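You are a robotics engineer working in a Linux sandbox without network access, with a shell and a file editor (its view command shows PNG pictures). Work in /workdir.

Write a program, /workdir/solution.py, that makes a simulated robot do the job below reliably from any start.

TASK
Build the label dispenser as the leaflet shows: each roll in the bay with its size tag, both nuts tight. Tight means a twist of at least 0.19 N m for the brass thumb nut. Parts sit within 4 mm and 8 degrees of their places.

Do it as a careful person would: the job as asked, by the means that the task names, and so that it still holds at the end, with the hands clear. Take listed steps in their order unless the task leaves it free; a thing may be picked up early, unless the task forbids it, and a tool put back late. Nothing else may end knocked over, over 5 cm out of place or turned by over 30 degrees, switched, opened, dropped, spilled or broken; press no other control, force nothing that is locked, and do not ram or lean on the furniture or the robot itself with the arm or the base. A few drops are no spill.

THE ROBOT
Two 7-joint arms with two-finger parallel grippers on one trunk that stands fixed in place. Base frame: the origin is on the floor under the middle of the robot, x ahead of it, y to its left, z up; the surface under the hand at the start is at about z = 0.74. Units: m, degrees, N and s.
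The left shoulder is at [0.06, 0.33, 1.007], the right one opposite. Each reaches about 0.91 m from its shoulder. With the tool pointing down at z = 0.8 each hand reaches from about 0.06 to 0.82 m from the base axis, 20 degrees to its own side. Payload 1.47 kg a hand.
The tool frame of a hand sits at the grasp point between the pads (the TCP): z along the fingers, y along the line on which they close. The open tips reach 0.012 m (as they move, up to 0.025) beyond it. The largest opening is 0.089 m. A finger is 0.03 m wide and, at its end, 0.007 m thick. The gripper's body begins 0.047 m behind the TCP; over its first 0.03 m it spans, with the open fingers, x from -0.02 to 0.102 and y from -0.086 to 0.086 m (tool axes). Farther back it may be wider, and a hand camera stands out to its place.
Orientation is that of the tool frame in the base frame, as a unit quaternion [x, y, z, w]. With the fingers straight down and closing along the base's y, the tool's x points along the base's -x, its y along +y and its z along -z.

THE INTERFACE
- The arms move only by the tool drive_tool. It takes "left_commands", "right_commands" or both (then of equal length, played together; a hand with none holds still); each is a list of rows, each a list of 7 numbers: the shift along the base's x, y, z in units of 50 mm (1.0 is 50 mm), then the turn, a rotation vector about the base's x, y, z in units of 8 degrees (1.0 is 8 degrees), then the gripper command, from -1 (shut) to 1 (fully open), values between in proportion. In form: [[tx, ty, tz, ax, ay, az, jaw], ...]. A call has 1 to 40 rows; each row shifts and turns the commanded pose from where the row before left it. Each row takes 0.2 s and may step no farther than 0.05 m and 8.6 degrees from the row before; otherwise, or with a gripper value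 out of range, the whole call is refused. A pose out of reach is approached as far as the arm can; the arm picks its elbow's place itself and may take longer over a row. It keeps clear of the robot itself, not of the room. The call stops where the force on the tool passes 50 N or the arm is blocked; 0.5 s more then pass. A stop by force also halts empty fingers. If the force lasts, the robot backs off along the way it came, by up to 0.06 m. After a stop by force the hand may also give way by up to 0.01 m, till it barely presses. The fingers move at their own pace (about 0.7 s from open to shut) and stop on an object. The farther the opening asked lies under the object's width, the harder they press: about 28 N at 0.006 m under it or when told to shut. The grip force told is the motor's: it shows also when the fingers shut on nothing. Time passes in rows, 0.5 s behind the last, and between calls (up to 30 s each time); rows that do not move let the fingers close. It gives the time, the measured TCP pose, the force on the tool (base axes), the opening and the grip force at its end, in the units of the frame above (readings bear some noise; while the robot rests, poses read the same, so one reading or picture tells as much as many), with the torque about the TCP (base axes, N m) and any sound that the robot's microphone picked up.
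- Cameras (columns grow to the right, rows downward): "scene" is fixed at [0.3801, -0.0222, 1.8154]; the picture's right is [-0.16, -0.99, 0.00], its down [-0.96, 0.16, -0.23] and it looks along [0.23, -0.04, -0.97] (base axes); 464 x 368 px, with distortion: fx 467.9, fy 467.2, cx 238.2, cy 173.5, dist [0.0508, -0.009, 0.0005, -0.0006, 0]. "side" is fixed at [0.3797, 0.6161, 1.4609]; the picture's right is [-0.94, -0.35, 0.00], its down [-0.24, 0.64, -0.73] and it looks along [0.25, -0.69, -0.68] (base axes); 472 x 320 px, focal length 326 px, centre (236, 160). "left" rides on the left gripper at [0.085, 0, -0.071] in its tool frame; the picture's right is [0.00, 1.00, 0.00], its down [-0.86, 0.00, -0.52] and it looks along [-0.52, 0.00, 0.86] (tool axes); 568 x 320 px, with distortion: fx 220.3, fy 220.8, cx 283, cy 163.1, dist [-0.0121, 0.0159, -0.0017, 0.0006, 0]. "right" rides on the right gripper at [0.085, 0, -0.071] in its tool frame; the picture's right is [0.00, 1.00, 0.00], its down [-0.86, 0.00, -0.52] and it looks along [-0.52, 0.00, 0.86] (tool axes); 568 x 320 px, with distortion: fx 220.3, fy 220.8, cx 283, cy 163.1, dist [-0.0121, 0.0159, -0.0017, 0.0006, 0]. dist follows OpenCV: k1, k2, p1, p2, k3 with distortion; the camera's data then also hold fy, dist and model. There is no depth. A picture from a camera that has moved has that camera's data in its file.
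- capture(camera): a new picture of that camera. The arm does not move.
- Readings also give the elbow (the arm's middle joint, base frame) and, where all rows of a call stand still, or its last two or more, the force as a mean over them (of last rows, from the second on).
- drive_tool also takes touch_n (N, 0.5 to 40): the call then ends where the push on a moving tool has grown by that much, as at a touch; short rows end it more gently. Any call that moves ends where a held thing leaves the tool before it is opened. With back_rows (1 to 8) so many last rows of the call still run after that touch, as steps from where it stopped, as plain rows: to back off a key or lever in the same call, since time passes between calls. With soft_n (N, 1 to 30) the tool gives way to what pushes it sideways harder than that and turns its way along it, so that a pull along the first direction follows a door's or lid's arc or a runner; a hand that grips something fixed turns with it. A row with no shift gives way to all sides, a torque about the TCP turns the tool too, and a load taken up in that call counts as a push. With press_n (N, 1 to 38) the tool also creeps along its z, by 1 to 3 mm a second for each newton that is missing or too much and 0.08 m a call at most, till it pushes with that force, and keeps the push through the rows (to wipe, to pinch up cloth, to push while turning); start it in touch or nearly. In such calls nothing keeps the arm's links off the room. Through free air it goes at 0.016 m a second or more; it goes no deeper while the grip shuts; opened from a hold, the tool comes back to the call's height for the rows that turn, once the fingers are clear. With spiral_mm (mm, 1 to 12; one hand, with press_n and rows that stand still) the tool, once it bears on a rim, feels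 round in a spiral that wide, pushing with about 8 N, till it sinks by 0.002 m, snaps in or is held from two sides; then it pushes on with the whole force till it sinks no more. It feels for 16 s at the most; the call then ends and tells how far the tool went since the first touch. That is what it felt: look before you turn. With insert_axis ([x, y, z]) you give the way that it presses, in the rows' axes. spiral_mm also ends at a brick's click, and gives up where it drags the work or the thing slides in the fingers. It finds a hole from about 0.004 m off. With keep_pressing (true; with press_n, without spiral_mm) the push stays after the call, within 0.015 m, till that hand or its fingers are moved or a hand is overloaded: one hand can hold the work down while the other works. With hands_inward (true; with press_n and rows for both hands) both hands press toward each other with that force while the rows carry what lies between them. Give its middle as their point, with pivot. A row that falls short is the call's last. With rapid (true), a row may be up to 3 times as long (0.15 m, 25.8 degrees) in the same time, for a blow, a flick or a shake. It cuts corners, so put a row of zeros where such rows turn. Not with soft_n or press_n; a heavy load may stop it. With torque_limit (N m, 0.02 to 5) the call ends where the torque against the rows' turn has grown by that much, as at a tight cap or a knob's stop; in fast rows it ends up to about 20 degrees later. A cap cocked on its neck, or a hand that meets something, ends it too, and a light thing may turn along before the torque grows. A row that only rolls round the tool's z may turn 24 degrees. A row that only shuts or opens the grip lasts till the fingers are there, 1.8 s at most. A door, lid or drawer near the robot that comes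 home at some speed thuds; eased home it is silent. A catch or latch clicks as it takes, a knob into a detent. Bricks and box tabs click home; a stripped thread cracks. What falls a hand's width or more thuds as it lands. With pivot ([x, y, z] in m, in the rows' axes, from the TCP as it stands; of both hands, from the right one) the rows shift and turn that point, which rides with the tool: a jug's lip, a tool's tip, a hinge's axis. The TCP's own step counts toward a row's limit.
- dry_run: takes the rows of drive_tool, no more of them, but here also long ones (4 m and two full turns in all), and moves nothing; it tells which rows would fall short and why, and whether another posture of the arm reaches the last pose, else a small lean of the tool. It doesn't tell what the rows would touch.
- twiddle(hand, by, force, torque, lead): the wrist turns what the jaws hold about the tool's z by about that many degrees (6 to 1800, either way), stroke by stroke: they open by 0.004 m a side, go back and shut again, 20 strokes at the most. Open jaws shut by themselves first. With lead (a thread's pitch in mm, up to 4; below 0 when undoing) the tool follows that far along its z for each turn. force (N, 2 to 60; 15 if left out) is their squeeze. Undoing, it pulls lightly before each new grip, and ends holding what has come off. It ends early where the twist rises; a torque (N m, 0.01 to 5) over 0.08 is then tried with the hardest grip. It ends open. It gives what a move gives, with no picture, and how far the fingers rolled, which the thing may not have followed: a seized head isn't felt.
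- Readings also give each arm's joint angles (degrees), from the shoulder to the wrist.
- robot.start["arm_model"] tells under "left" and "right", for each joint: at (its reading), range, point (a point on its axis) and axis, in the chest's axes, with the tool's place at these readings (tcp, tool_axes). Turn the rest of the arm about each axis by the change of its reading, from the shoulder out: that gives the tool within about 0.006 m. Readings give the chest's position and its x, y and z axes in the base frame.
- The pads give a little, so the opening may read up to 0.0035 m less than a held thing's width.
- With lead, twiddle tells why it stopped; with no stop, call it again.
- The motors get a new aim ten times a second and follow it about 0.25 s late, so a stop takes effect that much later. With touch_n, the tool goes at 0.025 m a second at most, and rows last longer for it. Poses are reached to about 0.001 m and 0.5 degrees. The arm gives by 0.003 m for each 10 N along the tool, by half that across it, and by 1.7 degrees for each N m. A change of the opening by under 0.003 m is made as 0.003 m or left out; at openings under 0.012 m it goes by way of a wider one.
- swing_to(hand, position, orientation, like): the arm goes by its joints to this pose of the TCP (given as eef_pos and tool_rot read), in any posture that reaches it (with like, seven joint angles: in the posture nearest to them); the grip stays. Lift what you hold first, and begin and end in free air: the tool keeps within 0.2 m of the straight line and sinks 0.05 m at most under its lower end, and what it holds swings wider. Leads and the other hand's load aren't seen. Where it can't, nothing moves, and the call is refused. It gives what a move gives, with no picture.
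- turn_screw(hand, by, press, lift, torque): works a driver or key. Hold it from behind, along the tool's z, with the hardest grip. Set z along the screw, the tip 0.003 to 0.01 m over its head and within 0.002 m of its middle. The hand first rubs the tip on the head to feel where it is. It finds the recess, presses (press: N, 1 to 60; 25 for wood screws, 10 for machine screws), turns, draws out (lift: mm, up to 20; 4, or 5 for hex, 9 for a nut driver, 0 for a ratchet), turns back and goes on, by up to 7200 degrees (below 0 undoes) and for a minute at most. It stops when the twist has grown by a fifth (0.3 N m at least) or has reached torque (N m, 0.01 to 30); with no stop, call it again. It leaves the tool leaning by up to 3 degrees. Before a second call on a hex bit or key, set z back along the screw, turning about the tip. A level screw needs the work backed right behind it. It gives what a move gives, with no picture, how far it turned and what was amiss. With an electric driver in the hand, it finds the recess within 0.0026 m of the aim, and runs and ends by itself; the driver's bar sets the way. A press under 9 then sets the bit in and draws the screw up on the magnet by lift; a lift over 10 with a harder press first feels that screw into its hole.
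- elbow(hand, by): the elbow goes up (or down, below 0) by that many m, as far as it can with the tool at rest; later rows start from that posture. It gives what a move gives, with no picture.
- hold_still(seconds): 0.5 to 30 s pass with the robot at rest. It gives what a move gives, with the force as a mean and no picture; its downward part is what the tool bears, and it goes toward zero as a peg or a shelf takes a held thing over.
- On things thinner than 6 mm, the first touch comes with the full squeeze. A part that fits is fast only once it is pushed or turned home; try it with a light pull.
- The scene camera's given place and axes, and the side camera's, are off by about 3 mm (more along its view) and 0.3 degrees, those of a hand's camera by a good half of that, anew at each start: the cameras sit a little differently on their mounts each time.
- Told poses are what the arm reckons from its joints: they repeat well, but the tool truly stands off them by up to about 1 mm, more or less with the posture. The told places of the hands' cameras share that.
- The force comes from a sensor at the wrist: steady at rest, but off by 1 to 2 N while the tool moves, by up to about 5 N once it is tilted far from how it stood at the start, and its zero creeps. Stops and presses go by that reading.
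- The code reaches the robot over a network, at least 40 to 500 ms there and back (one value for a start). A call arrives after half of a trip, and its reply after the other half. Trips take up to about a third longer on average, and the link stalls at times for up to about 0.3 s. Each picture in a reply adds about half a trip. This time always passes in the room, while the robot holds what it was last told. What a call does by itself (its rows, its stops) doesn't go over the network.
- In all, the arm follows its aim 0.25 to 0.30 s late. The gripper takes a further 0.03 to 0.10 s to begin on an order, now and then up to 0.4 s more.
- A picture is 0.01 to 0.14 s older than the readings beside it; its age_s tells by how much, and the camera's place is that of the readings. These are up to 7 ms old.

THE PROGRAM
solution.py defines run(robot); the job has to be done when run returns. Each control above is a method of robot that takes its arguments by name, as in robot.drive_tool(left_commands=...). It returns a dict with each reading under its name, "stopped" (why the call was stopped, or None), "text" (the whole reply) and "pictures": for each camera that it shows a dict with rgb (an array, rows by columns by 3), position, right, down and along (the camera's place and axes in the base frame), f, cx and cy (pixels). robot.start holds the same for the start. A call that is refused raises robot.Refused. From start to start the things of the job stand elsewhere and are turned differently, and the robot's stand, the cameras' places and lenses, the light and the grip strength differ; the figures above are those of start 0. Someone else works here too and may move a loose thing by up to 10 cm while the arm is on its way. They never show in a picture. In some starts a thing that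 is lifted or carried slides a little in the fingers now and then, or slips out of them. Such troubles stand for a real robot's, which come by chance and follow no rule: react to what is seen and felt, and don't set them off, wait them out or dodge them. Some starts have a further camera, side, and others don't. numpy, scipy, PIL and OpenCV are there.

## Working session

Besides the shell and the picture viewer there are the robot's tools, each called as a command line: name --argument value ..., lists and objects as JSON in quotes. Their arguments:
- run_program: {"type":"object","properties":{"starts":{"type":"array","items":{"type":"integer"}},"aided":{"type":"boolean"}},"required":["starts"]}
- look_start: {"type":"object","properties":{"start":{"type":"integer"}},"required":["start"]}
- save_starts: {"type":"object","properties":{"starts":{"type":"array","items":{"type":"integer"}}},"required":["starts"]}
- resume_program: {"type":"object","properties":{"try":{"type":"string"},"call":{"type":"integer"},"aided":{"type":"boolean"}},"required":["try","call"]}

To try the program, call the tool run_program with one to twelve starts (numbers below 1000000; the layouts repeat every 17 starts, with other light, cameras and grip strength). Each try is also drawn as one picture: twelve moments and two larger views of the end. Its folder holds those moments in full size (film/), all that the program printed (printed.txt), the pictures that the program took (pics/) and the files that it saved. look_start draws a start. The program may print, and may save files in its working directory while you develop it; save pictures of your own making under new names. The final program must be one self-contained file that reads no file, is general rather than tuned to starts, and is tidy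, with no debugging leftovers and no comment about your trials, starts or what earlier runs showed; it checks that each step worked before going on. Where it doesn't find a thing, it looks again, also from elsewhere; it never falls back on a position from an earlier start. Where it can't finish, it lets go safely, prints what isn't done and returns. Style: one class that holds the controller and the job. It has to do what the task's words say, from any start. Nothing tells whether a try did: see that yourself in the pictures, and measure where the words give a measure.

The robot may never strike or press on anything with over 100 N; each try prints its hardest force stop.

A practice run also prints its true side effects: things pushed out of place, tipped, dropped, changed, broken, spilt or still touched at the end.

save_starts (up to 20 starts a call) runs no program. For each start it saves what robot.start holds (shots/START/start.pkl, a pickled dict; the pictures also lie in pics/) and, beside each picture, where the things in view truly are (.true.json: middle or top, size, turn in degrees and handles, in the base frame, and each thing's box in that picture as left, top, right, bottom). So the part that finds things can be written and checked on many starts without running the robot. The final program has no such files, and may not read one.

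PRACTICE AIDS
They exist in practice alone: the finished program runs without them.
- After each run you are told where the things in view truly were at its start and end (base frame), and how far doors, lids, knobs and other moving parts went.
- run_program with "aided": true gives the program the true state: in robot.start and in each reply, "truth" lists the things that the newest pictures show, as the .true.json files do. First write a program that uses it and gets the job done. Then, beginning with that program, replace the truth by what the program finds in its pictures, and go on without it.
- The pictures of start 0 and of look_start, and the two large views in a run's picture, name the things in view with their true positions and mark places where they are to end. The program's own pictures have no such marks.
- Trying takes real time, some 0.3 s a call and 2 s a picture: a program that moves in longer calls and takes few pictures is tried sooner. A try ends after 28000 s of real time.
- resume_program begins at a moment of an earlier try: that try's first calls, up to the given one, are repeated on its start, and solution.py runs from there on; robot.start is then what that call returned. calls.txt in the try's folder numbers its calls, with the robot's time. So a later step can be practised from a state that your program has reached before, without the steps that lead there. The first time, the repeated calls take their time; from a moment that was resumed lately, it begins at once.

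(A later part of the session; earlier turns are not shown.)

```bash
cd /workdir && cat src/i_plan.py
```

```text
    # ------------------------------------------------------------ planning

    def seat(self, part):
        """Where a part is to end up."""
        return self.base.pose @ part.seat

    def release_pose(self, part):
        """Where a part is let go to get into its seat."""
        return shifted(self.seat(part), part.kind.drop * Z)

    def stances(self, hand, part, T, grips, tilt, but=(), slanting=False):
        """The tool poses in which a hand that comes straight down can take or leave a part at T.

        Each has its grip, the opening to use, the joint angles and a cost. With slanting, the hand may also
        come down behind the pose, by the distance back, and go on along its fingers."""
        kind = part.kind
        tools = ((settled(kind, T) @ kind.symmetries)[:, None] @ grips.poses).reshape(-1, 4, 4)
        slant, lean = (np.arccos(np.clip(value, -1, 1)) / DEG for value in (-tools[:, 2, 2], np.hypot(*tools[:, :2, 1].T)))
        index = np.flatnonzero((slant < tilt) & (lean < (60 if slanting else 32)))
        tools, grip = tools[index], index % len(grips.poses)
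        own = np.zeros(MAP_SIZE, np.float32)
        stamp(own, kind.model, T)
        cost, (opening, back) = np.full(len(tools), np.inf), np.zeros((2, len(tools)))
        for (play, margin, least, toll), width, behind in product(FITS, np.unique(grips.widths[grip]), (0, .025)[:1 + slanting]):
            wide = int(np.clip(width + 2 * play, 13, WIDEST))
            left = np.flatnonzero(np.isinf(cost) & (grips.widths[grip] == width))
            ground, opened, ready = self.ground(margin, [part, *but]), hand_model(wide), tools @ pose(-behind * Z)
            tests = [(ground, tools, opened.fingers, least), (ground, tools, hand_model(width).fingers, least),
                     (own, ready, hand_model(wide - 3).fingers, 1), (own, ready, opened.body, 1),
                     (self.ground(margin + 2, [part, *but]), tools, opened.body, 1)]
            tests += [(ground, ready, np.vstack([opened.fingers, opened.body]), 1)] * bool(behind)
            for heights, poses, points, room in tests:
                left = left[headroom(heights, poses[left], points) > room * MM]
            if behind:
                left = left[[slides_on(kind.model, inverse(T) @ tool, wide - 3) for tool in tools[left]]]
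            cost[left], opening[left], back[left] = toll + 20 * behind, wide, behind
        cost += grips.costs[grip] / 2 + (slant[index] / 40) ** 2 + (lean[index] / (40 if slanting else 20)) ** 2
        for bad in self.failed:
            cost += 2 * ((np.linalg.norm(tools[:, :2, 3] - bad[:2, 3], axis=1) < .012) & (tools[:, 2, 3] > bad[2, 3] - .06) &
                         (np.abs(tools[:, :3, 1] @ bad[:3, 1]) > .9))
        keep = np.flatnonzero(np.isfinite(cost))
        joints = np.zeros((len(tools), 7))
        for lift in (.12, 0):
            if len(keep):
                joints[keep], reached = postures(self.arms[hand], [shifted(tool, lift * Z) for tool in tools[keep]])
                keep = keep[reached]
        cost += .6 * np.linalg.norm(T[:3, 3] - self.arms[hand].points[0]) - .3 + np.abs(joints[:, 6]) / 900 + np.maximum(60 - joints[:, 3], 0) / 40
        return [Record(hand=hand, number=grip[k], grip=grips.poses[grip[k]], width=grips.widths[grip[k]], cost=cost[k],
                       pose=tools[k] @ inverse(grips.poses[grip[k]]), opening=opening[k], back=back[k], joints=joints[k])
                for k in keep[cost[keep].argsort()]]

    def plan(self, part, start, goal, but=(), memo=None, fallen=False):
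        """The best way for one hand to take a part from one pose to another, if there is one."""
        memo = {} if memo is None else memo

        def stances(hand, T, tilt, slanting):
            key = hand, T.tobytes(), tilt, slanting, fallen
            if key not in memo:
                memo[key] = self.stances(hand, part, T, part.kind.grips[fallen], tilt, but, slanting)
            return memo[key]

        best = None
        for tilt, enough in ((18, 1.6 + 3 * fallen), (38, 2.6 + 3 * fallen), (66, np.inf)):
            for hand in HANDS:
                takes, leaves = stances(hand, start, tilt, fallen), {}
                for leave in stances(hand, goal, tilt, False) if takes else ():
                    leaves.setdefault(leave.number, []).append(leave)
                for take in takes:
                    for leave in leaves.get(take.number, ()):
                        cost = take.cost + leave.cost + np.abs(take.joints - leave.joints).sum() / 600
                        if not best or cost < best.cost:
                            best = Record(part=part, take=take, leave=leave, cost=cost, meeting=None, aside=False)
            if best and best.cost < enough:
                break
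        return best

    def meeting(self, take, grip):
        """A pose in free air in which a part that one hand has taken can be gripped by the other."""
        a, b = take.grip[:3, 2], grip[:3, 2]
        down, across = -Z, -Y * np.sign(self.arms[take.hand].points[0, 1])
        R = np.c_[down, across, np.cross(down, across)] @ np.c_[unit(a + b), unit(a - b), unit(np.cross(b, a))].T
        choices = np.array(list(product((.34, .42), (.15, .22), (0, 25, -25, 50, -50), (0, 20, -20), (0, 15, -15))))
        poses = np.array([pose([x, 0, self.table + height], turn(Z, yaw) @ turn(Y, lean) @ turn(X, roll) @ R)
                          for x, height, yaw, lean, roll in choices])
        cost, links = np.abs(choices) @ [0, 10, .01, .02, .03], []
        for hand, tools in ((take.hand, poses @ take.grip), (OTHER[take.hand], poses @ grip)):
            arm = self.arms[hand]
            joints, reached = postures(arm, tools)
            far, reached_far = postures(arm, tools @ pose(-STANDOFF * Z))
            cost[~(reached & reached_far & self.in_free_air(hand, tools, .02)) | (np.abs(far - joints).max(1) > 60)] = np.inf
            cost += np.abs(joints[:, 6]) / 300 + np.maximum(25 - np.abs(joints[:, 5]), 0) / 10
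            links.append(arm_balls(arm, joints)[:, len(HAND_BALLS) - 2:])
        for k in cost.argsort():
            if np.isfinite(cost[k]) and ball_gap(links[0][k:k + 1], links[1][k])[0] > .02:
                return poses[k]

    def plan_passing(self, part, start, goal):
        """The best way for one hand to take a part and pass it to the other, which leaves it at the goal."""
        kind, options = part.kind, []
        for hand in HANDS:
            takes = self.stances(hand, part, start, kind.grips[1], 66, slanting=True)[:60]
            leaves = self.stances(OTHER[hand], part, goal, kind.grips[1], 38)[:60] if takes else ()
            for take, leave, twin in product(takes, leaves, kind.symmetries):
                opposed = take.grip[:3, 2] @ twin[:3, :3] @ leave.grip[:3, 2]
                if -.6 < opposed < .55:
                    options.append((take.cost + leave.cost + abs(opposed) + 2, take, leave, twin))
        for cost, take, leave, twin in sorted(options, key=lambda option: option[0])[:3000]:
            if hands_clear(take.grip, take.width, twin @ leave.grip, leave.width):
                meeting = self.meeting(take, twin @ leave.grip)
                if meeting is not None:
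                    return Record(part=part, take=take, leave=leave, cost=cost, meeting=(meeting, meeting @ twin), aside=False)

    def clear_spots(self, part, near):
        """A few bare, level places beside the base and well away from all parts, the nearest first."""
        ground = self.ground(0, [part])[2::4, 2::4]
        level = cv2.morphologyEx(ground, cv2.MORPH_GRADIENT, np.ones((2, 2))) < MM
        room, apart = (4 * MM * cv2.distanceTransform(np.uint8(free), cv2.DIST_L2, 3)
                       for free in (level & (cv2.medianBlur(self.bare, 3) > 0), ground < self.table + .01))
        size = part.kind.model.radius
        i, j = np.nonzero((room > .45 * size + .008) & (apart > size + .012))
        spots = np.c_[(np.c_[i, j] * 4 + 2 + MAP_CORNER) * MM, ground[i, j]]
        cost = np.linalg.norm(spots - near, axis=1) - 2 * np.minimum(apart[i, j], size + .05) - 3 * np.minimum(room[i, j], .035)
        cost[apply(inverse(self.base.pose), spots)[:, 0] > .09] = np.inf
        found = []
        while len(found) < 6 and np.isfinite(cost).any():
            found.append(spots[cost.argmin()])
            cost[np.linalg.norm(spots - found[-1], axis=1) < .07] = np.inf
        return found

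    def plan_aside(self, part, near, fallen=False):
        """The best way to set a part down at a clear spot from which it can go on to its seat."""
        kind, best, memo = part.kind, None, {}
        if kind.round:
            rests = kind.rests[:1] + [turn(Z, yaw) @ R for R in kind.rests[:2] for yaw in range(0, 360, 90) if abs(R[2, 2]) < .5]
        else:
            rests = [turn(Z, yaw) @ R for R in kind.rests[1:2] for yaw in range(0, 360, 90)]
        for k, spot in enumerate(self.clear_spots(part, near)[:6 - 3 * fallen]):
            for rest in rests:
                R = self.base.pose[:3, :3] @ rest
                goal = pose(spot - (kind.model.corners @ R[2]).min() * Z, R)
                first = self.plan(part, part.pose, goal, memo=memo, fallen=fallen)
                if first and (not best or first.cost < best.total - 1):
                    second = (self.plan(part, goal, self.release_pose(part), memo=memo) if kind.round else
                              self.plan_passing(part, goal, self.release_pose(part)))
                    if second and (not best or first.cost + second.cost < best.total):
                        best, first.total, first.aside = first, first.cost + second.cost, True
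            if best and (best.total < 3 + 2 * k or fallen):
                break
        return best

    def neighbours(self, part, position, within):
        """The other loose parts near a place, the nearest first."""
        def distance(other):
            return depth(other.kind.model, apply(inverse(other.pose), [position]))[0]

        return sorted((p for p in self.lying([part]) if not p.done and distance(p) < within), key=distance)

    def make_room(self, roll, place):
        """The move that takes a roll further from a place."""
        return self.plan_aside(roll, roll.pose[:3, 3] + .15 * unit(roll.pose[:3, 3] - place))

    def next_move(self, part):
        """What to do about a part: take it to its seat, take a roll out of its way, or set it down elsewhere."""
        kind, goal, place = part.kind, self.release_pose(part), part.pose[:3, 3]
        move = self.plan(part, part.pose, goal)
        cost = move.cost if move else np.inf
        rolls = [other for spot in (place, goal[:3, 3]) for other in self.neighbours(part, spot, .1) if other.kind.name.endswith('roll')]
        for roll in rolls if cost > 2.6 else ():
            freed = self.plan(part, part.pose, goal, [roll])
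            aside = freed and freed.cost < cost - 1.4 and self.make_room(roll, place)
            if aside:
                return aside
        if cost > 4:
            moves = [move, self.plan(part, part.pose, goal, fallen=True), not kind.round and self.plan_passing(part, part.pose, goal)]
            move = min(filter(None, moves), key=lambda move: move.cost, default=None)
            cost = move.cost if move else np.inf
        for fallen in (False, True):
            aside = cost > (9 if fallen else 4) and (fallen or kind.round) and self.plan_aside(part, (place + goal[:3, 3]) / 2, fallen)
            if aside and aside.total + 1 < cost:
                return aside
        for roll in () if move else rolls:
            move = move or self.make_room(roll, place)
        return move

    def plan_drag(self, part):
        """A stroke that takes a part to where there is more room round it: the hand, its pose on the part and the shift.

        Last comes how much further it goes, and back again, to push a tray away from it."""
        model, T = part.kind.model, part.pose
        points, top = apply(T, model.points[::2]), apply(T, model.skin[model.normals @ T[2, :3] > .6])
        top = top[np.linalg.norm(top - T[:3, 3], axis=1).argsort()]
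        spots = top[[0, *spread_out(top[:len(top) * 2 // 3 + 1], 6)]] if len(top) else top
        others = [shape for shape in self.shapes([part]) + self.fixed_shapes()
                  if np.linalg.norm(shape[1][:3, 3] - T[:3, 3]) < shape[0].radius + model.radius + .08]
        boards = self.boards + self.table

        def room(shift):
            return np.min([depth(other, apply(inverse(P), points + shift + 1.5 * MM * Z)) for other, P, _ in others], 0)

        def crowding(shift):
            return np.mean((self.ground(12, [part])[cells(points + shift)] > points[:, 2].min() + 2 * MM) +
                           2. * (fixed[cells(points + shift)] > points[:, 2].min() + 2 * MM))

        fixed = np.zeros(MAP_SIZE, np.float32)
        for other, P, _ in others:
            stamp(fixed, other, P)
        fixed, tight, fingers = widened(fixed, 14), widened(fixed, 2), hand_model(0)
        strokes = []
        for length, a in product((.015, .03, .06), range(0, 360, 30)):
            shift = self.base.pose[:3, :3] @ turn(Z, a) @ X * length
            pushes = (boards[cells(points + shift)] > points[:, 2] + 3 * MM).mean() > .1
            spare = pushes * .016 * unit(shift)
            path = np.linspace(0, 1, 6)[1:, None] * (shift + spare)
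            if (length < .02 or not pushes) and min(room(step).min() for step in path) > min(room(0).min(), 0) - MM:
                strokes.append((crowding(shift) + 3 * length + .2 * self.rng.random(), shift, spare, () if pushes else path))
        for _, shift, spare, path in sorted(strokes, key=lambda stroke: stroke[0]):
            for spot in spots:
                tools = np.array([pose(spot + fingertip(0) * MM * Z, downward(yaw + gap(np.eye(4), self.base.pose)[5] / DEG))
                                  for yaw in range(0, 360, 30)])
                for step in (0 * shift, *path):
                    moved = np.array([shifted(tool, step) for tool in tools]).reshape(-1, 4, 4)
                    tools = tools[headroom(tight, moved, np.vstack([fingers.fingers, fingers.body])) > 0]
                tools = tools[headroom(boards, tools, fingers.fingers) > -MM] if spot[2] > self.table + .009 else tools
                hand = self.nearer_hand(spot)
                if len(tools):
                    joints, reached = postures(self.arms[hand], tools)
                    along = np.abs(tools[:, :3, 0] @ T[:3, :3] @ part.kind.length)
                    if reached.any():
                        return hand, tools[(np.abs(joints[:, 6]) / 900 - along + 9 * ~reached).argmin()], shift, spare
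        raise Setback('no hand can get at the %s' % part.kind.name)
```

```bash
cd /workdir && cat src/j_act.py
```

```text
    # ------------------------------------------------------------ finding a part again

    def outline(self, part):
        corners = part.kind.model.corners
        return apply(part.pose, corners[spread_out(corners, 8)])

    def close_views(self, part, count=2, earlier=()):
        """Pictures of a part from several sides."""
        hand, views = self.nearer_hand(part.pose[:3, 3]), []
        for _ in range(count):
            views.append(self.look_at(hand, self.outline(part), .135 + .5 * part.kind.model.radius, hiding=self.shapes([part]),
                                      earlier=[view.pose[:3, 3] for view in (*earlier, *views)]))
        return views

    def fit_closely(self, part, views):
        """Fits a part near its noted pose. One that is too small to tell from afar is tried in all ways to lie."""
        kind, guesses = part.kind, [part.pose]
        if kind.round and kind.model.radius < .02:
            place = self.fit_loose(part, views, part.pose).pose[:3, 3]
            guesses += [pose(place)] + [pose(place, turn(Z, yaw) @ kind.rests[1]) for yaw in range(0, 180, 20)]
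        return max((self.fit_loose(part, views, T) for T in guesses), key=lambda fit: fit.quality)

    def locate(self, part):
        """Looks closely at a part. If it is not where it was last seen, searches round that place and then the whole table."""
        views, near = [], None
        for attempt in range(6):
            if part.pose is not None:
                aim, close = part.pose, self.close_views(part, earlier=views[-2:])
                near = near or (np.r_[aim[:2, 3], self.table + .02], (.17, .17))
                views, fit = views[-6:] + close, self.fit_closely(part, close)
                if not beyond_doubt(fit) or part.seen is None or outline_gap(part.kind, fit.pose, part.seen) > .008:
                    found = self.search(part, close, (aim[:3, 3], (.17, .17)))
                    fit = found if found and found.quality > fit.quality - .1 * (not convincing(fit)) else fit
                    if part.kind.lettered:
                        fit = self.fit_loose(part, close, letter_up(part.kind, views, fit.pose, self.shapes([part])))
                if convincing(fit):
                    part.pose = fit.pose
                    if np.linalg.norm(gap(aim, fit.pose)[:3]) > .03:
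                        continue
                    if beyond_doubt(fit) or attempt > 2:
                        part.seen = fit.pose
                        return close
            if near and attempt in (0, 1, 3):
                area, views = near, views[-6:] + self.scan([near], .27, 3, views)
            else:
                area = self.work_area()[0], (.3, .65)
                views = self.scan(self.table_areas() + [(apply(self.base.pose, .02 * Z), (.1, .15))], .24, 2, views)
            fit = self.search(part, views, area)
            part.pose = fit.pose if fit else None
        raise Setback('the %s is nowhere to be seen' % part.kind.name)

    def review(self, part, views):
        """Makes sure that the loose parts round a part are still where they were."""
        for other in self.neighbours(part, part.pose[:3, 3], .1):
            fit = self.fit_loose(other, views, other.pose)
            if fit.seen > .9 and (not convincing(fit) or np.linalg.norm(gap(other.pose, fit.pose)[:3]) > .005):
                self.locate(other)

    # ------------------------------------------------------------ taking and leaving

    def feel(self, hand, target, force=4.5):
        """Goes straight to a pose by feel. Tells how far short of it the hand has touched something."""
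        way = (target - self.tool(hand))[:3, 3]
        last = shifted(target, -.006 * unit(way))
        if np.linalg.norm(way) < .009 or not self.drive(hand, last, step=.0035, wait=0, touch_n=force):
            self.drive(hand, target, step=.0015, wait=0, touch_n=force)
        return (target - self.tool(hand))[:3, 3] @ unit(way)

    def come_down(self, hand, target):
        """Goes exactly over a pose, then down to it by feel."""
        self.glide(hand, shifted(target, (self.tool(hand) - target)[2, 3] * Z), exact=True)
        return self.feel(hand, target)

    def rise(self, hand, height):
        """Draws a hand straight up, gently at first."""
        stopped = self.drive(hand, shifted(self.tool(hand), height * Z), step=.005, wait=0, touch_n=14)
        if stopped:
            raise Setback(stopped)

    def gripping(self, hand, width):
        return max(width - 5, 1.2) < self.opening(hand) < width + 2.5

    def check_hold(self, hand):
        part = self.held[hand]
        if not self.gripping(hand, part.width):
            raise Setback('the %s has slipped out of the fingers' % part.kind.name)

    def sight(self, part, take, views):
        """Corrects a stance by a last look from the hand that waits near the part. Gives the tool pose to go to."""
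        kind, view = part.kind, self.look(take.hand)
        fit = self.fit(part, views + [view], part.pose, loose_spread(kind))
        known = self.shapes([part]) + self.fixed_shapes()
        last = judge(kind, [view], fit.pose, known)
        if last.seen > .15 and last.quality < .15 or outline_gap(kind, fit.pose, part.pose) > .012:
            raise Setback('the %s has been moved' % kind.name)
        own = [dulled(view) if kind.glossy else view]
        across = (take.pose @ take.grip)[:3, 1]
        spread = [.4 * MM, .4 * MM, .4 * MM * abs(across[2]) + 1e-6] + [1e-6] * 3
        T = refine(kind, own, fit.pose, known, spread, reaches=((1.5, 1.2, 1, .8),)).pose
        T = shifted(fit.pose, across * np.clip(across @ (T - fit.pose)[:3, 3], -2 * MM, 2 * MM))
        take.pose = nearest_twin(kind, settled(kind, T), take.pose)
        return take.pose @ take.grip

    def clasp(self, part, take):
        """Shuts the fingers on a part, which from then on counts as held by them."""
        hand, hold = take.hand, inverse(take.grip)
        hold[[0, 2], 3] = (inverse(self.tool(hand)) @ take.pose)[[0, 2], 3]
        self.drive(hand, opening=0)
        if not self.gripping(hand, take.width):
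            self.failed.append(self.tool(hand))
            self.drive(hand, opening=take.opening)
            raise Setback('the fingers miss the %s' % part.kind.name)
        self.held = {hand: part, OTHER[hand]: None}
        part.hold, part.width = hold, take.width

    def pick(self, part, take, views):
        """Takes a part. Where the fingertips must come close to what it lies on, they feel for that first."""
        hand, back = take.hand, pose(-take.back * Z)
        self.travel(hand, take.pose @ take.grip @ back, down=False)
        self.drive(hand, opening=take.opening, wait=2)
        target = self.sight(part, take, views)
        short = self.come_down(hand, target @ back)
        if take.back and short < 2.5 * MM:
            short = self.feel(hand, target)
        if short < 2.5 * MM and headroom(self.ground(1, [part]), target[None], hand_model(take.width).fingers)[0] < 2 * MM:
            growth = max(fingertip(take.width) - fingertip(take.opening), 0) * MM
            if short < .5 * MM:
                self.feel(hand, target @ pose((growth + 2 * MM) * Z), 3)
            self.drive(hand, self.tool(hand) @ pose(-(growth + .3 * MM) * Z), step=.002)
            short = (target - self.tool(hand))[:3, 3] @ target[:3, 2]
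        if short > 2.5 * MM:
            self.failed.append(target)
            raise Setback('the fingers touch something on the way to the %s' % part.kind.name)
        self.clasp(part, take)
        self.rise(hand, .03)
        self.check_hold(hand)

    def pass_over(self, move):
        """Gives a held part to the other hand, in the air."""
        part, giver, hand = move.part, move.take.hand, move.leave.hand
        twin = inverse(move.meeting[0]) @ move.meeting[1]
        take = Record(**{**vars(move.leave), 'opening': max(move.leave.width + 12, 15)})

        def tool(back):
            return part.pose @ twin @ take.grip @ pose(-back * Z)

        self.travel(giver, move.meeting[0] @ move.take.grip)
        self.check_hold(giver)
        self.travel(hand, tool(STANDOFF))
        self.drive(hand, opening=take.opening, wait=2)
        try:
            for back in (.08, .04):
                self.glide(hand, tool(back))
                self.measure_hold(giver, HANDS)
                if not hands_clear(inverse(part.hold), part.width, twin @ take.grip, take.width, 0):
                    raise Setback('the %s has slid in the fingers' % part.kind.name)
            take.pose = part.pose @ twin
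            target = self.sight(part, take, self.steady_views([giver]))
            self.glide(hand, target @ pose(-.03 * Z), exact=True)
            if self.feel(hand, target, 3) > 2.5 * MM:
                raise Setback('the fingers touch something on the way to the %s' % part.kind.name)
            self.clasp(part, take)
            self.drive(giver, opening=min(move.take.width + 12, WIDEST), wait=2)
        finally:
            empty = giver if self.held[hand] else hand
            self.drive(empty, self.tool(empty) @ pose(-.12 * Z), step=.015)
        self.check_hold(hand)

    def drag(self, part):
        """Slides a part that no hand can get at into the open, with shut fingers pressed on it."""
        hand, tool, shift, spare = self.plan_drag(part)
        self.travel(hand, tool, down=False)
        self.drive(hand, opening=0)
        self.come_down(hand, shifted(tool, -.006 * Z))
        strokes = [(shift + spare, 16), (-spare, 6)] if spare.any() else [(shift, 16)]
        rows = [[0] * 6 + [-1]] * 4 + [[*(way / count / .05).tolist(), 0, 0, 0, -1] for way, count in strokes for _ in range(count)]
        self.note(self.robot.drive_tool(**{hand + '_commands': rows}, press_n=12 if spare.any() else 5, soft_n=10))
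        self.rise(hand, .04)
        part.pose = shifted(part.pose, shift)
        self.map_table(self.locate(part))

    def watch(self, hand):
        """Takes the free hand to where it sees the side of what a hand holds, or the nearer end of a long part.

        Tells which cameras see it now."""
        part, other = self.held[hand], OTHER[hand]
        points = self.outline(part)
        towards = points[:, 1] * np.sign(self.arms[other].points[0, 1])
        hiding = self.shapes() + [(self.hand(hand).whole, self.tool(hand), 0)]
        try:
            self.turn_to(other, points[towards > towards.max() - .12], .17, hiding=hiding, facing=self.tool(hand)[:3, 1])
        except Setback:
            return [hand]
        return HANDS

    def steady_views(self, cameras):
        """Pictures whose places are corrected by the base."""
        views = [self.look(camera) for camera in cameras]
        parts = [(p.kind.model, p.pose, 1.5 * MM) for p in self.parts if p.pose is not None]
        for view in views:
            anchor(view, self.base, parts)
        return views

    def measure_hold(self, hand, cameras):
        """Finds how a part really sits in the fingers. Tells how far that is from what was thought."""
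        self.check_hold(hand)
        part, tool, views = self.held[hand], self.tool(hand), self.steady_views(cameras)
        kind, frame = part.kind, tool[:3, :3]
        known = self.shapes() + self.fixed_shapes()
        views = [dulled(view) for view in views] if kind.glossy else views
        rock = .2 if part.width == kind.width else 2  # a part that is held by its edges can sit askew
        spread = np.array([1.5 * MM, .7 * MM, 1.5 * MM, rock * DEG, 1.5 * DEG, .2 * DEG])

        def better(best, T, shift, swing):
            T = shaken(kind, views, T, known, [shift * MM, 0, shift * MM, 0, swing * DEG, 0], self.rng, frame)
            fit = refine(kind, views, T, known, spread, frame)
            if kind.model.radius > .1:
                fit = refine(kind, views, slid(kind, views, fit.pose, known, 3 * shift * MM), known, spread, frame)
            return fit if fit.edges > best.edges + .04 / np.clip(fit.seen, .1, 1) and fit.colour > best.colour - .05 else best

        best = refine(kind, views, part.pose, known, spread * (1 if len(views) > 1 else .2), frame, ((2, 1.5, 1.2), (1, .8, .7)))
        for shift, swing in ((2, 2), (5, 5), (8, 14)):
            best = better(best, part.pose, shift, swing)
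        if best.edges < .65 or best.colour < .5:
            wide = np.array([.02, 0, .02, 0, min(40 * DEG, .03 / kind.model.radius), 0])
            guesses = scattered(part.pose[None], wide, 4000, self.rng, frame)
            for T in best_poses(kind, views, [open_pixels(view, []) for view in views], guesses, wide / 5, self.rng, 3, frame):
                best = better(best, T, 3, 3)
        if best.edges < .35:
            return 0
        error = gap(part.pose, best.pose)
        pitch = error[3:] @ frame[:, 1]
        if abs(pitch) * kind.model.radius < MM:
            error[3:] -= pitch * frame[:, 1]
        part.pose = nudged(part.pose, error)
        part.hold = inverse(tool) @ part.pose
        return np.linalg.norm(error[:3]) + np.linalg.norm(error[3:]) * kind.model.radius

    def let_go(self, hand, opening):
        part = self.held[hand]
        self.held[hand] = part.hold = None
        self.drive(hand, opening=opening, wait=2)

    def set_down(self, hand, stance):
        """Lowers a held part till it rests, and leaves it there."""
        part = self.held[hand]
        self.travel(hand, stance.pose @ inverse(part.hold), down=False)
        self.check_hold(hand)
        self.feel(hand, shifted(stance.pose, -.012 * Z) @ inverse(part.hold), 3.5)
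        self.let_go(hand, stance.opening)
        self.rise(hand, .03)

    def insert(self, hand, stance):
        """Lowers a held part into its seat and leaves it there. Tells which cameras see it."""
        part, goal = self.held[hand], stance.pose

        def tool(height):
            return shifted(goal, height * Z) @ inverse(part.hold)

        hover = part.kind.entry + .005
        self.travel(hand, tool(hover), down=False)
        self.check_hold(hand)
        if self.feel(hand, tool(hover + .004)) > 2 * MM:
            self.rise(hand, .02)
        cameras = self.watch(hand)
        for attempt, (along, across) in enumerate(((0, 0), (0, 0), (.6, .4), (-.6, -.4), (-.6, 1), (.6, -1), (0, 0))):
            for _ in range(3):
                change = self.measure_hold(hand, cameras)
                model = self.hand(hand)
                if headroom(self.ground(0), tool(0)[None], np.vstack([model.fingers, model.body]))[0] < -2.5 * MM:
                    raise Setback('the %s has slid too far in the fingers' % part.kind.name)
                self.glide(hand, tool(max(hover, part.pose[2, 3] - goal[2, 3])), exact=True, step=.01)
                if change < 2 * MM:
                    break
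            closing = unit(tool(0)[:3, 1] * [1, 1, 0])
            aside = (along * np.cross(closing, Z) + across * closing) * MM
            self.glide(hand, shifted(tool(hover), aside), exact=True, step=.01)
            if self.feel(hand, shifted(tool(-1.5 * MM), aside), 8 + attempt) < np.clip(part.kind.entry / 2, 4 * MM, (4 + 3 * attempt) * MM):
                self.let_go(hand, stance.opening)
                self.rise(hand, .04)
                return cameras
            self.check_hold(hand)
            self.rise(hand, goal[2, 3] + hover + .006 - part.pose[2, 3])
        raise Setback('the %s does not go into its seat' % part.kind.name)

    def carry(self, move, views):
        """Makes a planned move. A part that won't go where it should is put back where it came from."""
        try:
            self.pick(move.part, move.take, views)
            if move.meeting:
                self.pass_over(move)
            return (self.set_down if move.aside else self.insert)(move.leave.hand, move.leave)
        except Setback:
            if self.held[move.take.hand] and self.gripping(move.take.hand, move.part.width):
                self.set_down(move.take.hand, move.take)
            raise

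    def recover(self):
        """Opens the hands after a setback, low down if one still holds something, and draws them clear."""
        for hand, part in self.held.items():
            if part:
                if self.gripping(hand, part.width):
                    self.feel(hand, shifted(self.tool(hand), -.3 * Z))
                self.let_go(hand, min(max(part.width + 12, 20), WIDEST))
                part.pose = shifted(part.pose, (self.table + .025 - part.pose[2, 3]) * Z)
            if not self.in_free_air(hand, self.tool(hand)[None])[0]:
                self.drive(hand, shifted(self.tool(hand), .05 * Z), step=.01)
```

```bash
cd /workdir && cat src/k_job.py src/x_job.py src/z_dev.py x_drop.py dev.py
```

```text
    # ------------------------------------------------------------ the job

    def persist(self, step, *arguments, tries=8):
        """Does a step, starting it afresh after each setback."""
        for attempt in range(tries):
            try:
                return step(*arguments)
            except Setback as reason:
                print('Setback: %s.' % reason)
                self.recover()
                if attempt == tries - 1:
                    raise
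                if self.lying() and (attempt or 'force' in str(reason)):
                    self.follow_base()

    def sits(self, part, views, place):
        """Whether the pictures show a part in its place. Notes its pose if they show it at all."""
        kind = part.kind
        place = nearest_twin(kind, place, part.pose)
        spread = np.array([MM] * 3 + [min(4 * DEG, 1.5 * MM / kind.model.radius)] * 3)
        fit = refine(kind, [dulled(view) if kind.glossy else view for view in views], place,
                     self.shapes([part]) + self.fixed_shapes(), spread / 2, reaches=((1.5, 1.2, 1), (.8, .7)))
        fit = max(fit, self.fit(part, views, place, spread), key=lambda other: other.edges + .06 * (other is fit))
        if not convincing(fit):
            return False
        part.pose = fit.pose
        error = gap(nearest_twin(kind, place, fit.pose), fit.pose)
        if kind.model.radius > .1:  # a slender part's turn about itself hardly shows
            error[3:] = np.cross(error[3:], place[:3, :3] @ kind.length)
        return np.linalg.norm(error[:3]) < 3.2 * MM and np.linalg.norm(error[3:]) < min(6 * DEG, 5 * MM / kind.model.radius)

    def place(self, part):
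        """Gets a part into its seat, in as many moves as that takes."""
        goal = shifted(self.seat(part), part.kind.drop * part.kind.threaded * Z)
        for _ in range(7):
            views = self.locate(part)
            error = gap(nearest_twin(part.kind, goal, part.pose), part.pose)
            if np.linalg.norm(error[:3]) < .01 and np.linalg.norm(error[3:]) < 1 and self.sits(part, views, goal):
                return
            self.review(part, views)
            move = self.next_move(part)
            if not move or move.cost > 9 and self.rng.random() < .5:
                self.drag(part)
                continue
            cameras = self.carry(move, views if move.part is part else self.locate(move.part))
            if not move.aside and self.sits(part, self.steady_views(cameras), goal):
                return
        raise Setback('the %s does not stay in its seat' % part.kind.name)

    def tighten(self, nut):
        """Runs a nut down its stud and tries its twist."""
        seat, width = self.seat(nut), nut.kind.width
        hand = self.nearer_hand(seat[:3, 3])
        centre = np.r_[seat[:2, 3], np.clip(nut.pose[2, 3], seat[2, 3], seat[2, 3] + nut.kind.drop)]
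        tools = np.array([pose(centre + (fingertip(width) - 1) * MM * Z, self.base.pose[:3, :3] @ downward(yaw))
                          for yaw in range(0, 360, 15)])
        self.clear_sweep(nut, tools)
        self.park(OTHER[hand])
        joints, reached = postures(self.arms[hand], tools[::12])
        start = tools[::12][(np.abs(joints[:, 6]) + 999 * ~reached).argmin()]
        self.travel(hand, start, down=False)
        self.drive(hand, opening=width + 12, wait=2)
        if self.come_down(hand, start) > 2.5 * MM:
            raise Setback('the fingers touch something on the way to the nut')
        for _ in range(8):
            reply = self.note(self.robot.twiddle(hand=hand, by=720, force=15, torque=TWIST, lead=PITCH))
            sunk = min((start - self.tool(hand))[2, 3], centre[2] - seat[2, 3])
            self.unwind(hand, start[:3, 3] - sunk * Z)
            if 'twist' in (reply['stopped'] or ''):
                break
        self.drive(hand, opening=0)
        rows = [[0, 0, 0, 0, 0, -1 / 8, -1]] * 25
        tight = self.gripping(hand, width) and 'torque' in (self.note(self.robot.drive_tool(
            **{hand + '_commands': rows}, torque_limit=.85 * TWIST))['stopped'] or '')
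        self.drive(hand, opening=width + 12, wait=2)
        self.rise(hand, .04)
        nut.pose = seat
        if not self.sits(nut, self.close_views(nut), seat):
            self.locate(nut)
            raise Setback('the nut is not down on the strips')
        if not tight:
            raise Setback('the nut is not tight yet')

    def clear_sweep(self, nut, tools):
        """Takes rolls away that the hand would meet as it turns through some poses."""
        model = hand_model(nut.kind.width + 14)
        for other in self.neighbours(nut, tools[0, :3, 3], .11):
            ground = np.zeros(MAP_SIZE, np.float32)
            stamp(ground, other.kind.model, other.pose)
            if headroom(widened(ground, 5), tools, np.vstack([model.fingers, model.body])).min() < .012:
                views = self.locate(other)
                move = self.make_room(other, tools[0, :3, 3])
                if move:
                    self.carry(move, views)
                    self.locate(other)

    def build(self):
        """Puts in what is still missing, in the leaflet's order."""
        for part in self.parts:
            if not part.done:
                self.persist(self.place, part)
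                if part.kind.threaded:
                    self.persist(self.tighten, part, tries=4)
                part.pose[2, 3], part.done = self.seat(part)[2, 3], True

    def inspect(self):
        """Looks once more at the tags and rolls, which nothing holds down."""
        views = self.scan([(apply(self.base.pose, [-.02, y, .04]), (.08, .07)) for y in (-.07, .07)], .22, 3)
        for part in self.parts:
            if part.kind.name.endswith(('tag', 'roll')):
                part.done = self.sits(part, views, self.seat(part))

    def work(self):
        try:
            self.persist(self.survey, tries=3)
            self.build()
            self.inspect()
            self.build()
        except Setback:
            pass
        for hand in HANDS:
            try:
                self.persist(self.park, hand, tries=2)
            except Setback:
                print('The %s hand could not be taken aside.' % hand)
        left = [part.kind.name for part in self.parts if not part.done]
        print('Not done: %s.' % ', '.join(left) if left else 'The dispenser is built.')


def run(robot):
    Assembler(robot).work()


# ---- dev only
import pickle as _pk, time as _tm, traceback as _tb, copy as _cp
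_RESUME=None; _shots=[]; _log=open('log.txt','w'); _calls=[0]; _A=[None]; _snaps=[]
np.set_printoptions(suppress=True,precision=1,linewidth=200)
def LOG(*a): print('c%-4d p%-3d t%4.0f cpu%4.0f'%(_calls[0],len(_shots),_A[0].state['time_s'] if _A[0] else 0,_tm.process_time()),*a,file=_log,flush=True)
def _g(A,B):
    e=gap(A,B); return '%s mm %s deg'%(e[:3]*1000,e[3:]/DEG)
def _f(f): return 'e%.2f c%.2f s%.1f'%(f.edges,f.colour,f.seen)
class _Robot:
    def __init__(s,r): s.r=r; s.start=r.start; s.Refused=r.Refused
    def __getattr__(s,n):
        def f(**k):
            _calls[0]+=1
            try: x=getattr(s.r,n)(**k)
            except s.r.Refused as e: LOG('   REFUSED',n,e,k.get('position'),k.get('like'),'from',k.get('hand') and _A[0].joints(k['hand'])); raise
            if 'truth' in x: _last['truth']=x['truth']
            if x.get('stopped') and 'changed by as' not in x['stopped'] or n=='twiddle':
                h=k.get('hand') or ('left' if 'left_commands' in k else 'right')
                LOG('     stop',n,h,str(x['stopped'])[:70],'z%.1f'%(x[h+'_eef_pos'][2]*1000-740),'F',np.array(x[h+'_wrist_force']),'T',x[h+'_torque'],'w%.1f'%(x[h+'_opening']*1000))
                if n=='twiddle': LOG('        ',[l for l in x['text'].split('\n') if 'roll' in l or 'turn' in l][:2],x[h+'_joint angles'])
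            return x
        return f
_mv=make_view
def make_view(picture,cast=(0,0)):
    v=_mv(picture,cast); v.picture=picture; return v
def _wrap(name,after=None,before=None):
    old=getattr(Assembler,name)
    def f(self,*a,**k):
        b=before(self,*a,**k) if before else None
        r=old(self,*a,**k)
        if after: after(self,r,b,*a,**k)
        return r
    setattr(Assembler,name,f)
def _snap(self):
    return dict(base=self.base.pose,table=self.table,mount=dict(self.mount),drift=dict(self.drift),cast=dict(self.cast),lens=self.lens,jaw=dict(self.jaw),parts=[(p.pose,p.hold,p.done) for p in self.parts],held={h:p and [q is p for q in self.parts].index(True) for h,p in self.held.items()},call=_calls[0],misreadings={h:v[-15:] for h,v in self.misreadings.items()})
def _look(self,v,b,camera):
    v.index=len(_shots); pic=dict(v.picture); del v.picture; pic['rgb']=cv2.imencode('.png',np.asarray(pic['rgb'],np.uint8))[1]
    _shots.append(dict(pic,truth=_last.get('truth'),cam=camera,cast=self.cast[camera],snap=_snap(self),tools={h:self.tool(h) for h in HANDS},joints={h:self.joints(h) for h in HANDS},openings={h:self.opening(h) for h in HANDS}))
_wrap('look',_look)
_wrap('calibrate',lambda s,r,b,*a: LOG('base',s.base.pose[:3,3]*1000,'%.2f'%(gap(np.eye(4),s.base.pose)[5]/DEG),[(s.drift[h]*1000,_g(np.eye(4),s.mount[h])) for h in HANDS]))
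_wrap('search',lambda s,r,b,p,v,*a,**k: (not r or len(a)) and LOG('  search',p.kind.name,len(v),r and _f(r),r and r.pose[:3,3]*1000,r and r.pose[2,:3]*10))
_wrap('follow_base',lambda s,r,b: LOG('  base',_g(b,s.base.pose),_f(_last['fit'])),lambda s: s.base.pose)
_wrap('survey',lambda s,r,b: LOG('survey done',len(s.lying())))
def _place(s,p):
    LOG('=====',[q is p for q in s.parts].index(True),p.kind.name); _snaps.append(dict(_snap(s),wood=s.wood.copy(),bare=s.bare.copy()))
_wrap('place',None,_place)
_wrap('fit_closely',lambda s,r,b,p,v: LOG('  locate',p.kind.name,_f(r),r.pose[:3,3]*1000,'axis',r.pose[:3,2]*10,'moved %.1f'%(outline_gap(p.kind,r.pose,p.pose)*1000)))
def _show(m):
    if not m: return 'NONE'
    t,l=m.take,m.leave
    s='%s %s %.1f w%d o%d back%d tilt %d/%d at %s'%(m.part.kind.name,t.hand,m.cost,t.width,t.opening,t.back*1000,angle((t.pose@t.grip)[:3,2],-Z),angle((l.pose@l.grip)[:3,2],-Z),((t.grip[:3,3]+t.grip[:3,2]*fingertip(t.width)*MM)*1000).round())
    if m.meeting: s+=' PASS w%d at %s %s'%(l.width,((l.grip[:3,3]+l.grip[:3,2]*fingertip(l.width)*MM)*1000).round(),(m.meeting[0][:3,3]*1000).round())
    if m.aside: s+=' ASIDE %s'%(l.pose[:3,3]*1000).round()
    return s
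_wrap('next_move',lambda s,m,b,p: LOG('  plan',_show(m)))
_wrap('plan_drag',lambda s,r,b,p: LOG('  drag',r[0],r[1][:3,3]*1000,r[2]*1000,r[3]*1000))
_wrap('pass_over',lambda s,r,b,m: LOG('  passed'))
_last={}; _fits=[]
_j=judge
def judge(*a):
    _last['fit']=_j(*a); _fits[:]=_fits[-20:]+[_last['fit']]; return _last['fit']
_wrap('sight',lambda s,r,b,p,t,v: LOG('  sight',_f(_last['fit']),_g(b,t.pose)),lambda s,p,t,v: t.pose)
_wrap('clasp',lambda s,r,b,p,t: LOG('  clasped w%.1f'%s.opening(t.hand),'off %.1f'%((inverse(t.pose@t.grip)@s.tool(t.hand))[2,3]*1000)))
_wrap('watch',lambda s,r,b,h: len(r)<2 and LOG('  NO WATCHER'))
_wrap('measure_hold',lambda s,r,b,h,c: LOG('  hold %.1f'%(r*1000),_f(max(_fits[-14:],key=lambda f:-np.linalg.norm(gap(f.pose,s.held[h].pose)*[1,1,1,.02,.02,.02]))),_g(b,s.held[h].pose)),lambda s,h,c: s.held[h].pose)
_wrap('feel',lambda s,r,b,h,*a: r>.001 and LOG('   short %.1f'%(r*1000),'F',np.array(s.state[h+'_wrist_force'])))
_wrap('sits',lambda s,r,b,p,v,T: LOG('  sits',r,_f(_last['fit']),_g(nearest_twin(p.kind,T,p.pose),p.pose)))
_wrap('recover',None,lambda s: LOG('  SETBACK',_tb.format_exc().strip().split('\n')[-1],'|',_f(_last['fit']) if _last else ''))
_DROP=[lambda part: False]; _rng=np.random.default_rng()
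_swing=Assembler.swing
def swing(self,hand,target,joints):
    p=self.held[hand]
    if p and _DROP[0](p):
        j0=self.joints(hand); f=_rng.uniform(.1,.85); j=[j0+(joints-j0)*k for k in (f,min(f+.25,1))]; T=forward(self.arms[hand],np.array(j))[0]
        _swing(self,hand,T[0],j[0]); self.drive(hand,T[1],opening=min(p.width+16,89),wait=0,step=.03); self.drive(hand,wait=3)
        LOG('  INJECTED DROP',p.kind.name,'f%.2f'%f,p.pose[:3,3]*1000); raise Setback('injected drop')
    return _swing(self,hand,target,joints)
Assembler.swing=swing
def run(robot):
    r=_Robot(robot); t0=_tm.time()
    if _RESUME:
        import base64,zlib
        r.start,n=_pk.loads(zlib.decompress(base64.b64decode(_RESUME)))
    a=_A[0]=Assembler(r)
    if _RESUME:
        a.base.pose,a.table,a.mount,a.drift,a.cast,a.jaw,a.wood,a.bare=(n[k] for k in 'base table mount drift cast jaw wood bare'.split())
        if a.wood.shape[0]>225: a.wood,a.bare=(np.ascontiguousarray(w[25:250,20:395]) for w in (a.wood,a.bare))
        a.misreadings=n.get('misreadings',a.misreadings)
        for p,x in zip(a.parts,n['parts']): p.pose,p.hold,p.done=x; p.seen=p.pose; p.width=p.kind.width
        a.held={h:None if k is None else a.parts[k] for h,k in n['held'].items()}
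        a.map_table([]); a.survey=lambda: None; _calls[0]=n['call']
        a.note(r.hold_still(seconds=.5))
    try:
        try: _dev(a)
        except Exception: LOG(_tb.format_exc()); print('CRASH')
    finally:
        LOG('end wall %.0f'%(_tm.time()-t0))
        _pk.dump({k:v for k,v in r.start.items()},open('start.pkl','wb')); _pk.dump(_shots,open('shots.pkl','wb')); _pk.dump(_snaps+[dict(_snap(a),wood=a.wood,bare=a.bare)],open('snaps.pkl','wb'))
def _dev(a): a.work()

class _GiveUp(Exception): pass
_t0=[0]; _cur=[None]
def _limit(s,*a,**k):
    if s.state['time_s']-_t0[0]>_CAP and _cur[0] is not None: raise _GiveUp()
_wrap('locate',None,_limit)
_P=.4; _CAP=700; _ONLY=None
def _dev(a):
    a.persist(a.survey,tries=3)
    for k,part in enumerate(a.parts):
        if part.done: continue
        todo=[_rng.random()<(_P*(.4 if k>14 else 1) if _ONLY is None else k in _ONLY)]
        def drop(p):
            r=todo[0] and p is part; todo[0]=todo[0] and not r; return r
        _DROP[0]=drop; _t0[0]=a.state['time_s']; _cur[0]=part; injected=todo[0]
        try:
            a.persist(a.place,part)
            part.pose[2,3]=a.seat(part)[2,3]+part.kind.drop*part.kind.threaded
            if injected: LOG('RESULT ok',k,part.kind.name,'%.0f s'%(a.state['time_s']-_t0[0]))
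        except (Setback,_GiveUp) as e:
            LOG('RESULT FAIL',k,part.kind.name,repr(e),injected); a.recover()
        except Exception:
            LOG('RESULT CRASH',k,part.kind.name,_tb.format_exc()); a.recover()
        part.done=True; _cur[0]=None
    for h in HANDS: a.persist(a.park,h,tries=2)
import pickle,glob,sys
open('/tmp/all.py','w').write(''.join(open(_f).read() for _f in sorted(glob.glob('/workdir/src/[a-y]_*.py')))); exec(compile(open('/tmp/all.py').read(),'/tmp/all.py','exec'))
np.set_printoptions(suppress=True,precision=2,linewidth=200)
def load(run):
    V=[]
    for d in pickle.load(open(run+'/shots.pkl','rb')):
        v=make_view(d,d.get('cast',(0,0))); v.rgb=d['rgb']; v.d=d; v.name=d.get('name',''); v.hand=d['cam'] if d['cam'] in('left','right') else None; V.append(v)
    return V
def draw(v,items,s=3,crop=None,others=(),flip=True,gain=1.,col=None):
    im=np.clip(v.rgb*gain,0,255).astype(np.uint8)[:,:,::-1]
    im=cv2.resize(np.ascontiguousarray(im),None,fx=s,fy=s,interpolation=cv2.INTER_CUBIC); allp=[]
    for k,(m,T) in enumerate(items):
        p,t=visible_edges(v,m,T,others)
        if not len(p): continue
        uv=project(v,apply(inverse(v.pose)@T,p)); allp.append(uv)
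        for u in (uv+.5)*s-.5: cv2.circle(im,(int(u[0]*16),int(u[1]*16)),14,col or [(0,255,0),(255,0,255),(0,255,255),(255,255,0)][k%4],-1,cv2.LINE_AA,4)
    if crop is not None:
        if isinstance(crop,tuple) and len(crop)==3:
            c=project(v,apply(inverse(v.pose),crop[0])); w,h=crop[1:]
            x0=int(np.clip(c[0]-w/2,0,v.size[0]-w)); y0=int(np.clip(c[1]-h/2,0,v.size[1]-h)); crop=(x0,y0,x0+w,y0+h)
        im=im[int(crop[1]*s):int(crop[3]*s),int(crop[0]*s):int(crop[2]*s)]
    return np.ascontiguousarray(im[::-1,::-1]) if flip and v.hand else im
def tile(ims,c,out='v/a.png'):
    H=max(i.shape[0] for i in ims);W=max(i.shape[1] for i in ims)
    ims=[cv2.copyMakeBorder(i,0,H-i.shape[0],0,W-i.shape[1],0) for i in ims]
    while len(ims)%c: ims.append(ims[0]*0)
    cv2.imwrite(out,np.vstack([np.hstack(ims[i:i+c]) for i in range(0,len(ims),c)]))
def rect(v,o,a,b,ra,rb,s=6,gain=1.,g=10):
    """plane rectification: o origin (m), axes a (right), b (up), ranges in mm, s px/mm, with grid ticks"""
    A,B=np.meshgrid(np.arange(ra[0],ra[1],1/s),np.arange(rb[1],rb[0],-1/s))
    P=np.array(o)+(A[...,None]*a+B[...,None]*b)*MM
    uv=project(v,apply(inverse(v.pose),P)).astype(np.float32)
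    im=np.clip(cv2.remap(v.rgb,uv,None,cv2.INTER_CUBIC)*gain,0,255).astype(np.uint8)[:,:,::-1].copy()
    for i in range(-(-ra[0]//g)*g,ra[1],g):
        cv2.putText(im,str(i),(int((i-ra[0])*s),10),0,.35,(0,255,0))
        for j in range(-(-rb[0]//g)*g,rb[1],g):
            cv2.drawMarker(im,(int((i-ra[0])*s),int((rb[1]-j)*s)),(0,255,0),0,5)
    for j in range(-(-rb[0]//g)*g,rb[1],g): cv2.putText(im,str(j),(0,int((rb[1]-j)*s)),0,.35,(0,255,0))
    return im
import time
class Replay:
    """feeds saved shots to an Assembler"""
    def __init__(s,run,start=None):
        s.shots=pickle.load(open(run+'/shots.pkl','rb'))
        try: s.start=pickle.load(open(run+'/start.pkl','rb'))
        except FileNotFoundError: s.start=pickle.load(open('shots/%s/start.pkl'%run.split('start')[-1],'rb'))
        s.a=Assembler(s)
    def capture(s,camera): return {'pictures':{camera:s.d}}
    def view(s,i):
        s.d=d=s.shots[i]; a=s.a
        for h in HANDS:
            a.state[h+'_eef_pos']=d['tools'][h][:3,3]; a.state[h+'_tool_rot']=Rotation.from_matrix(d['tools'][h][:3,:3]).as_quat()
            a.state[h+'_joint angles']=d['joints'][h]; a.state[h+'_opening']=d['openings'][h]*MM
        a.cast[d['cam']]=d['cast']
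        v=a.look(d['cam']); v.rgb=d['rgb']; v.hand=d['cam'] if d['cam']!='scene' else None; v.d=d; v.index=i
        return v
LAY={0:(.65,-.1),1:(.6,-.15),2:(.65,-.05),3:(.5,-.05),4:(.6,0),5:(.5,0),6:(.55,0),7:(.6,0),8:(.55,-.1),9:(.65,-.1),10:(.5,0),11:(.6,0),12:(.65,0),13:(.5,0),14:(.55,0),15:(.5,-.1),16:(.6,0)}
def true_base(s): return pose([*LAY[s%17],.74])
import json
NAME={'notched cheek':'cheek','roll divider':'divider','bed roller':'roller','peel bar':'silver strip','brake bar':'red strip','brass thumb nut':'nut'}
for _a,_b in(('small','S'),('medium','M'),('large','L'),('extra large','XL')): NAME[_a+' size roll']=_b+' roll'; NAME[_a+' size tag']=_b+' tag'
def truth(s):
    out=[]
    for f in glob.glob('shots/%d/pics/*.true.json'%(s%17))+glob.glob('shots/%d/pics/*.true.json'%(s%17+17)):
        d=json.load(open(f)); d=d if isinstance(d,list) else d.get('things',d)
        for t in d:
            if t['name'] in NAME and not any(o['name']==t['name'] and np.linalg.norm(np.subtract(o['centre'],t['centre']))<.005 for o in out): out.append(t)
    return out
def survey_views(run):
    R=Replay(run); st=pickle.load(open(run+'/state.pkl','rb')); a=R.a
    a.mount.update(st['mount']); a.base.pose=st['base']; a.table=st['base'][2,3]
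    return a,[R.view(i) for i in range(len(R.shots))]
def tpose(t):
    n=NAME[t['name']]; y=t['yaw']
    R=turn(Z,y+90) if n in('cheek','divider') else turn(Z,y+90)@turn(X,90) if 'roll ' in n+' ' else turn(Z,y+90)@turn(X,90) if n=='roller' else turn(Z,y)
    return n,pose(t['centre'],R)
class Run:
    """a full try: state and view at each picture"""
    def __init__(s,run):
        if not run.startswith('runs'): run=glob.glob('runs/%s*'%run)[0]
        s.shots=pickle.load(open(run+'/shots.pkl','rb')); s.start=pickle.load(open(run+'/start.pkl','rb')); s.snaps=pickle.load(open(run+'/snaps.pkl','rb'))
        s.n=int(run.split('start')[-1]); s.a=Assembler(s); s.final=s.snaps[-1]
    def capture(s,camera): return {'pictures':{camera:s.pic}}
    def at(s,i):
        d=s.shots[i]; a=s.a; n=d['snap']
        for h in HANDS:
            a.state[h+'_eef_pos']=d['tools'][h][:3,3]; a.state[h+'_tool_rot']=Rotation.from_matrix(d['tools'][h][:3,:3]).as_quat()
            a.state[h+'_joint angles']=d['joints'][h]; a.state[h+'_opening']=d['openings'][h]*MM
        m=n if n["base"] is not None and (i>6 or n["call"]>100) else s.final
        a.base.pose=m['base']; a.table=m['table']; a.mount=dict(m['mount']); a.drift.update(m.get('drift',{})); a.cast=dict(s.final['cast']); a.jaw=dict(n['jaw'])
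        for h in HANDS: a.misreadings[h]=[-a.drift[h]]
        for p,x in zip(a.parts,n['parts']): p.pose,p.hold,p.done=x; p.seen=p.pose; p.width=p.kind.width
        a.held={h:None if k is None else a.parts[k] for h,k in n['held'].items()}
        return a
    def view(s,i):
        a=s.at(i); d=s.shots[i]; s.pic=dict(d,rgb=cv2.imdecode(d['rgb'],1))
        v=a.look(d['cam']); v.rgb=s.pic['rgb']; v.hand=d['cam'] if d['cam']!='scene' else None; v.d=d; v.index=i; v.tool=v.told@inverse(a.lens[v.hand]) if v.hand else None
        return v
def G(A,B):
    e=gap(A,B); return '%s mm %s deg'%(e[:3]*1000,e[3:]/DEG)
def F(f): return 'e%.2f c%.2f s%.1f'%(f.edges,f.colour,f.seen)
```

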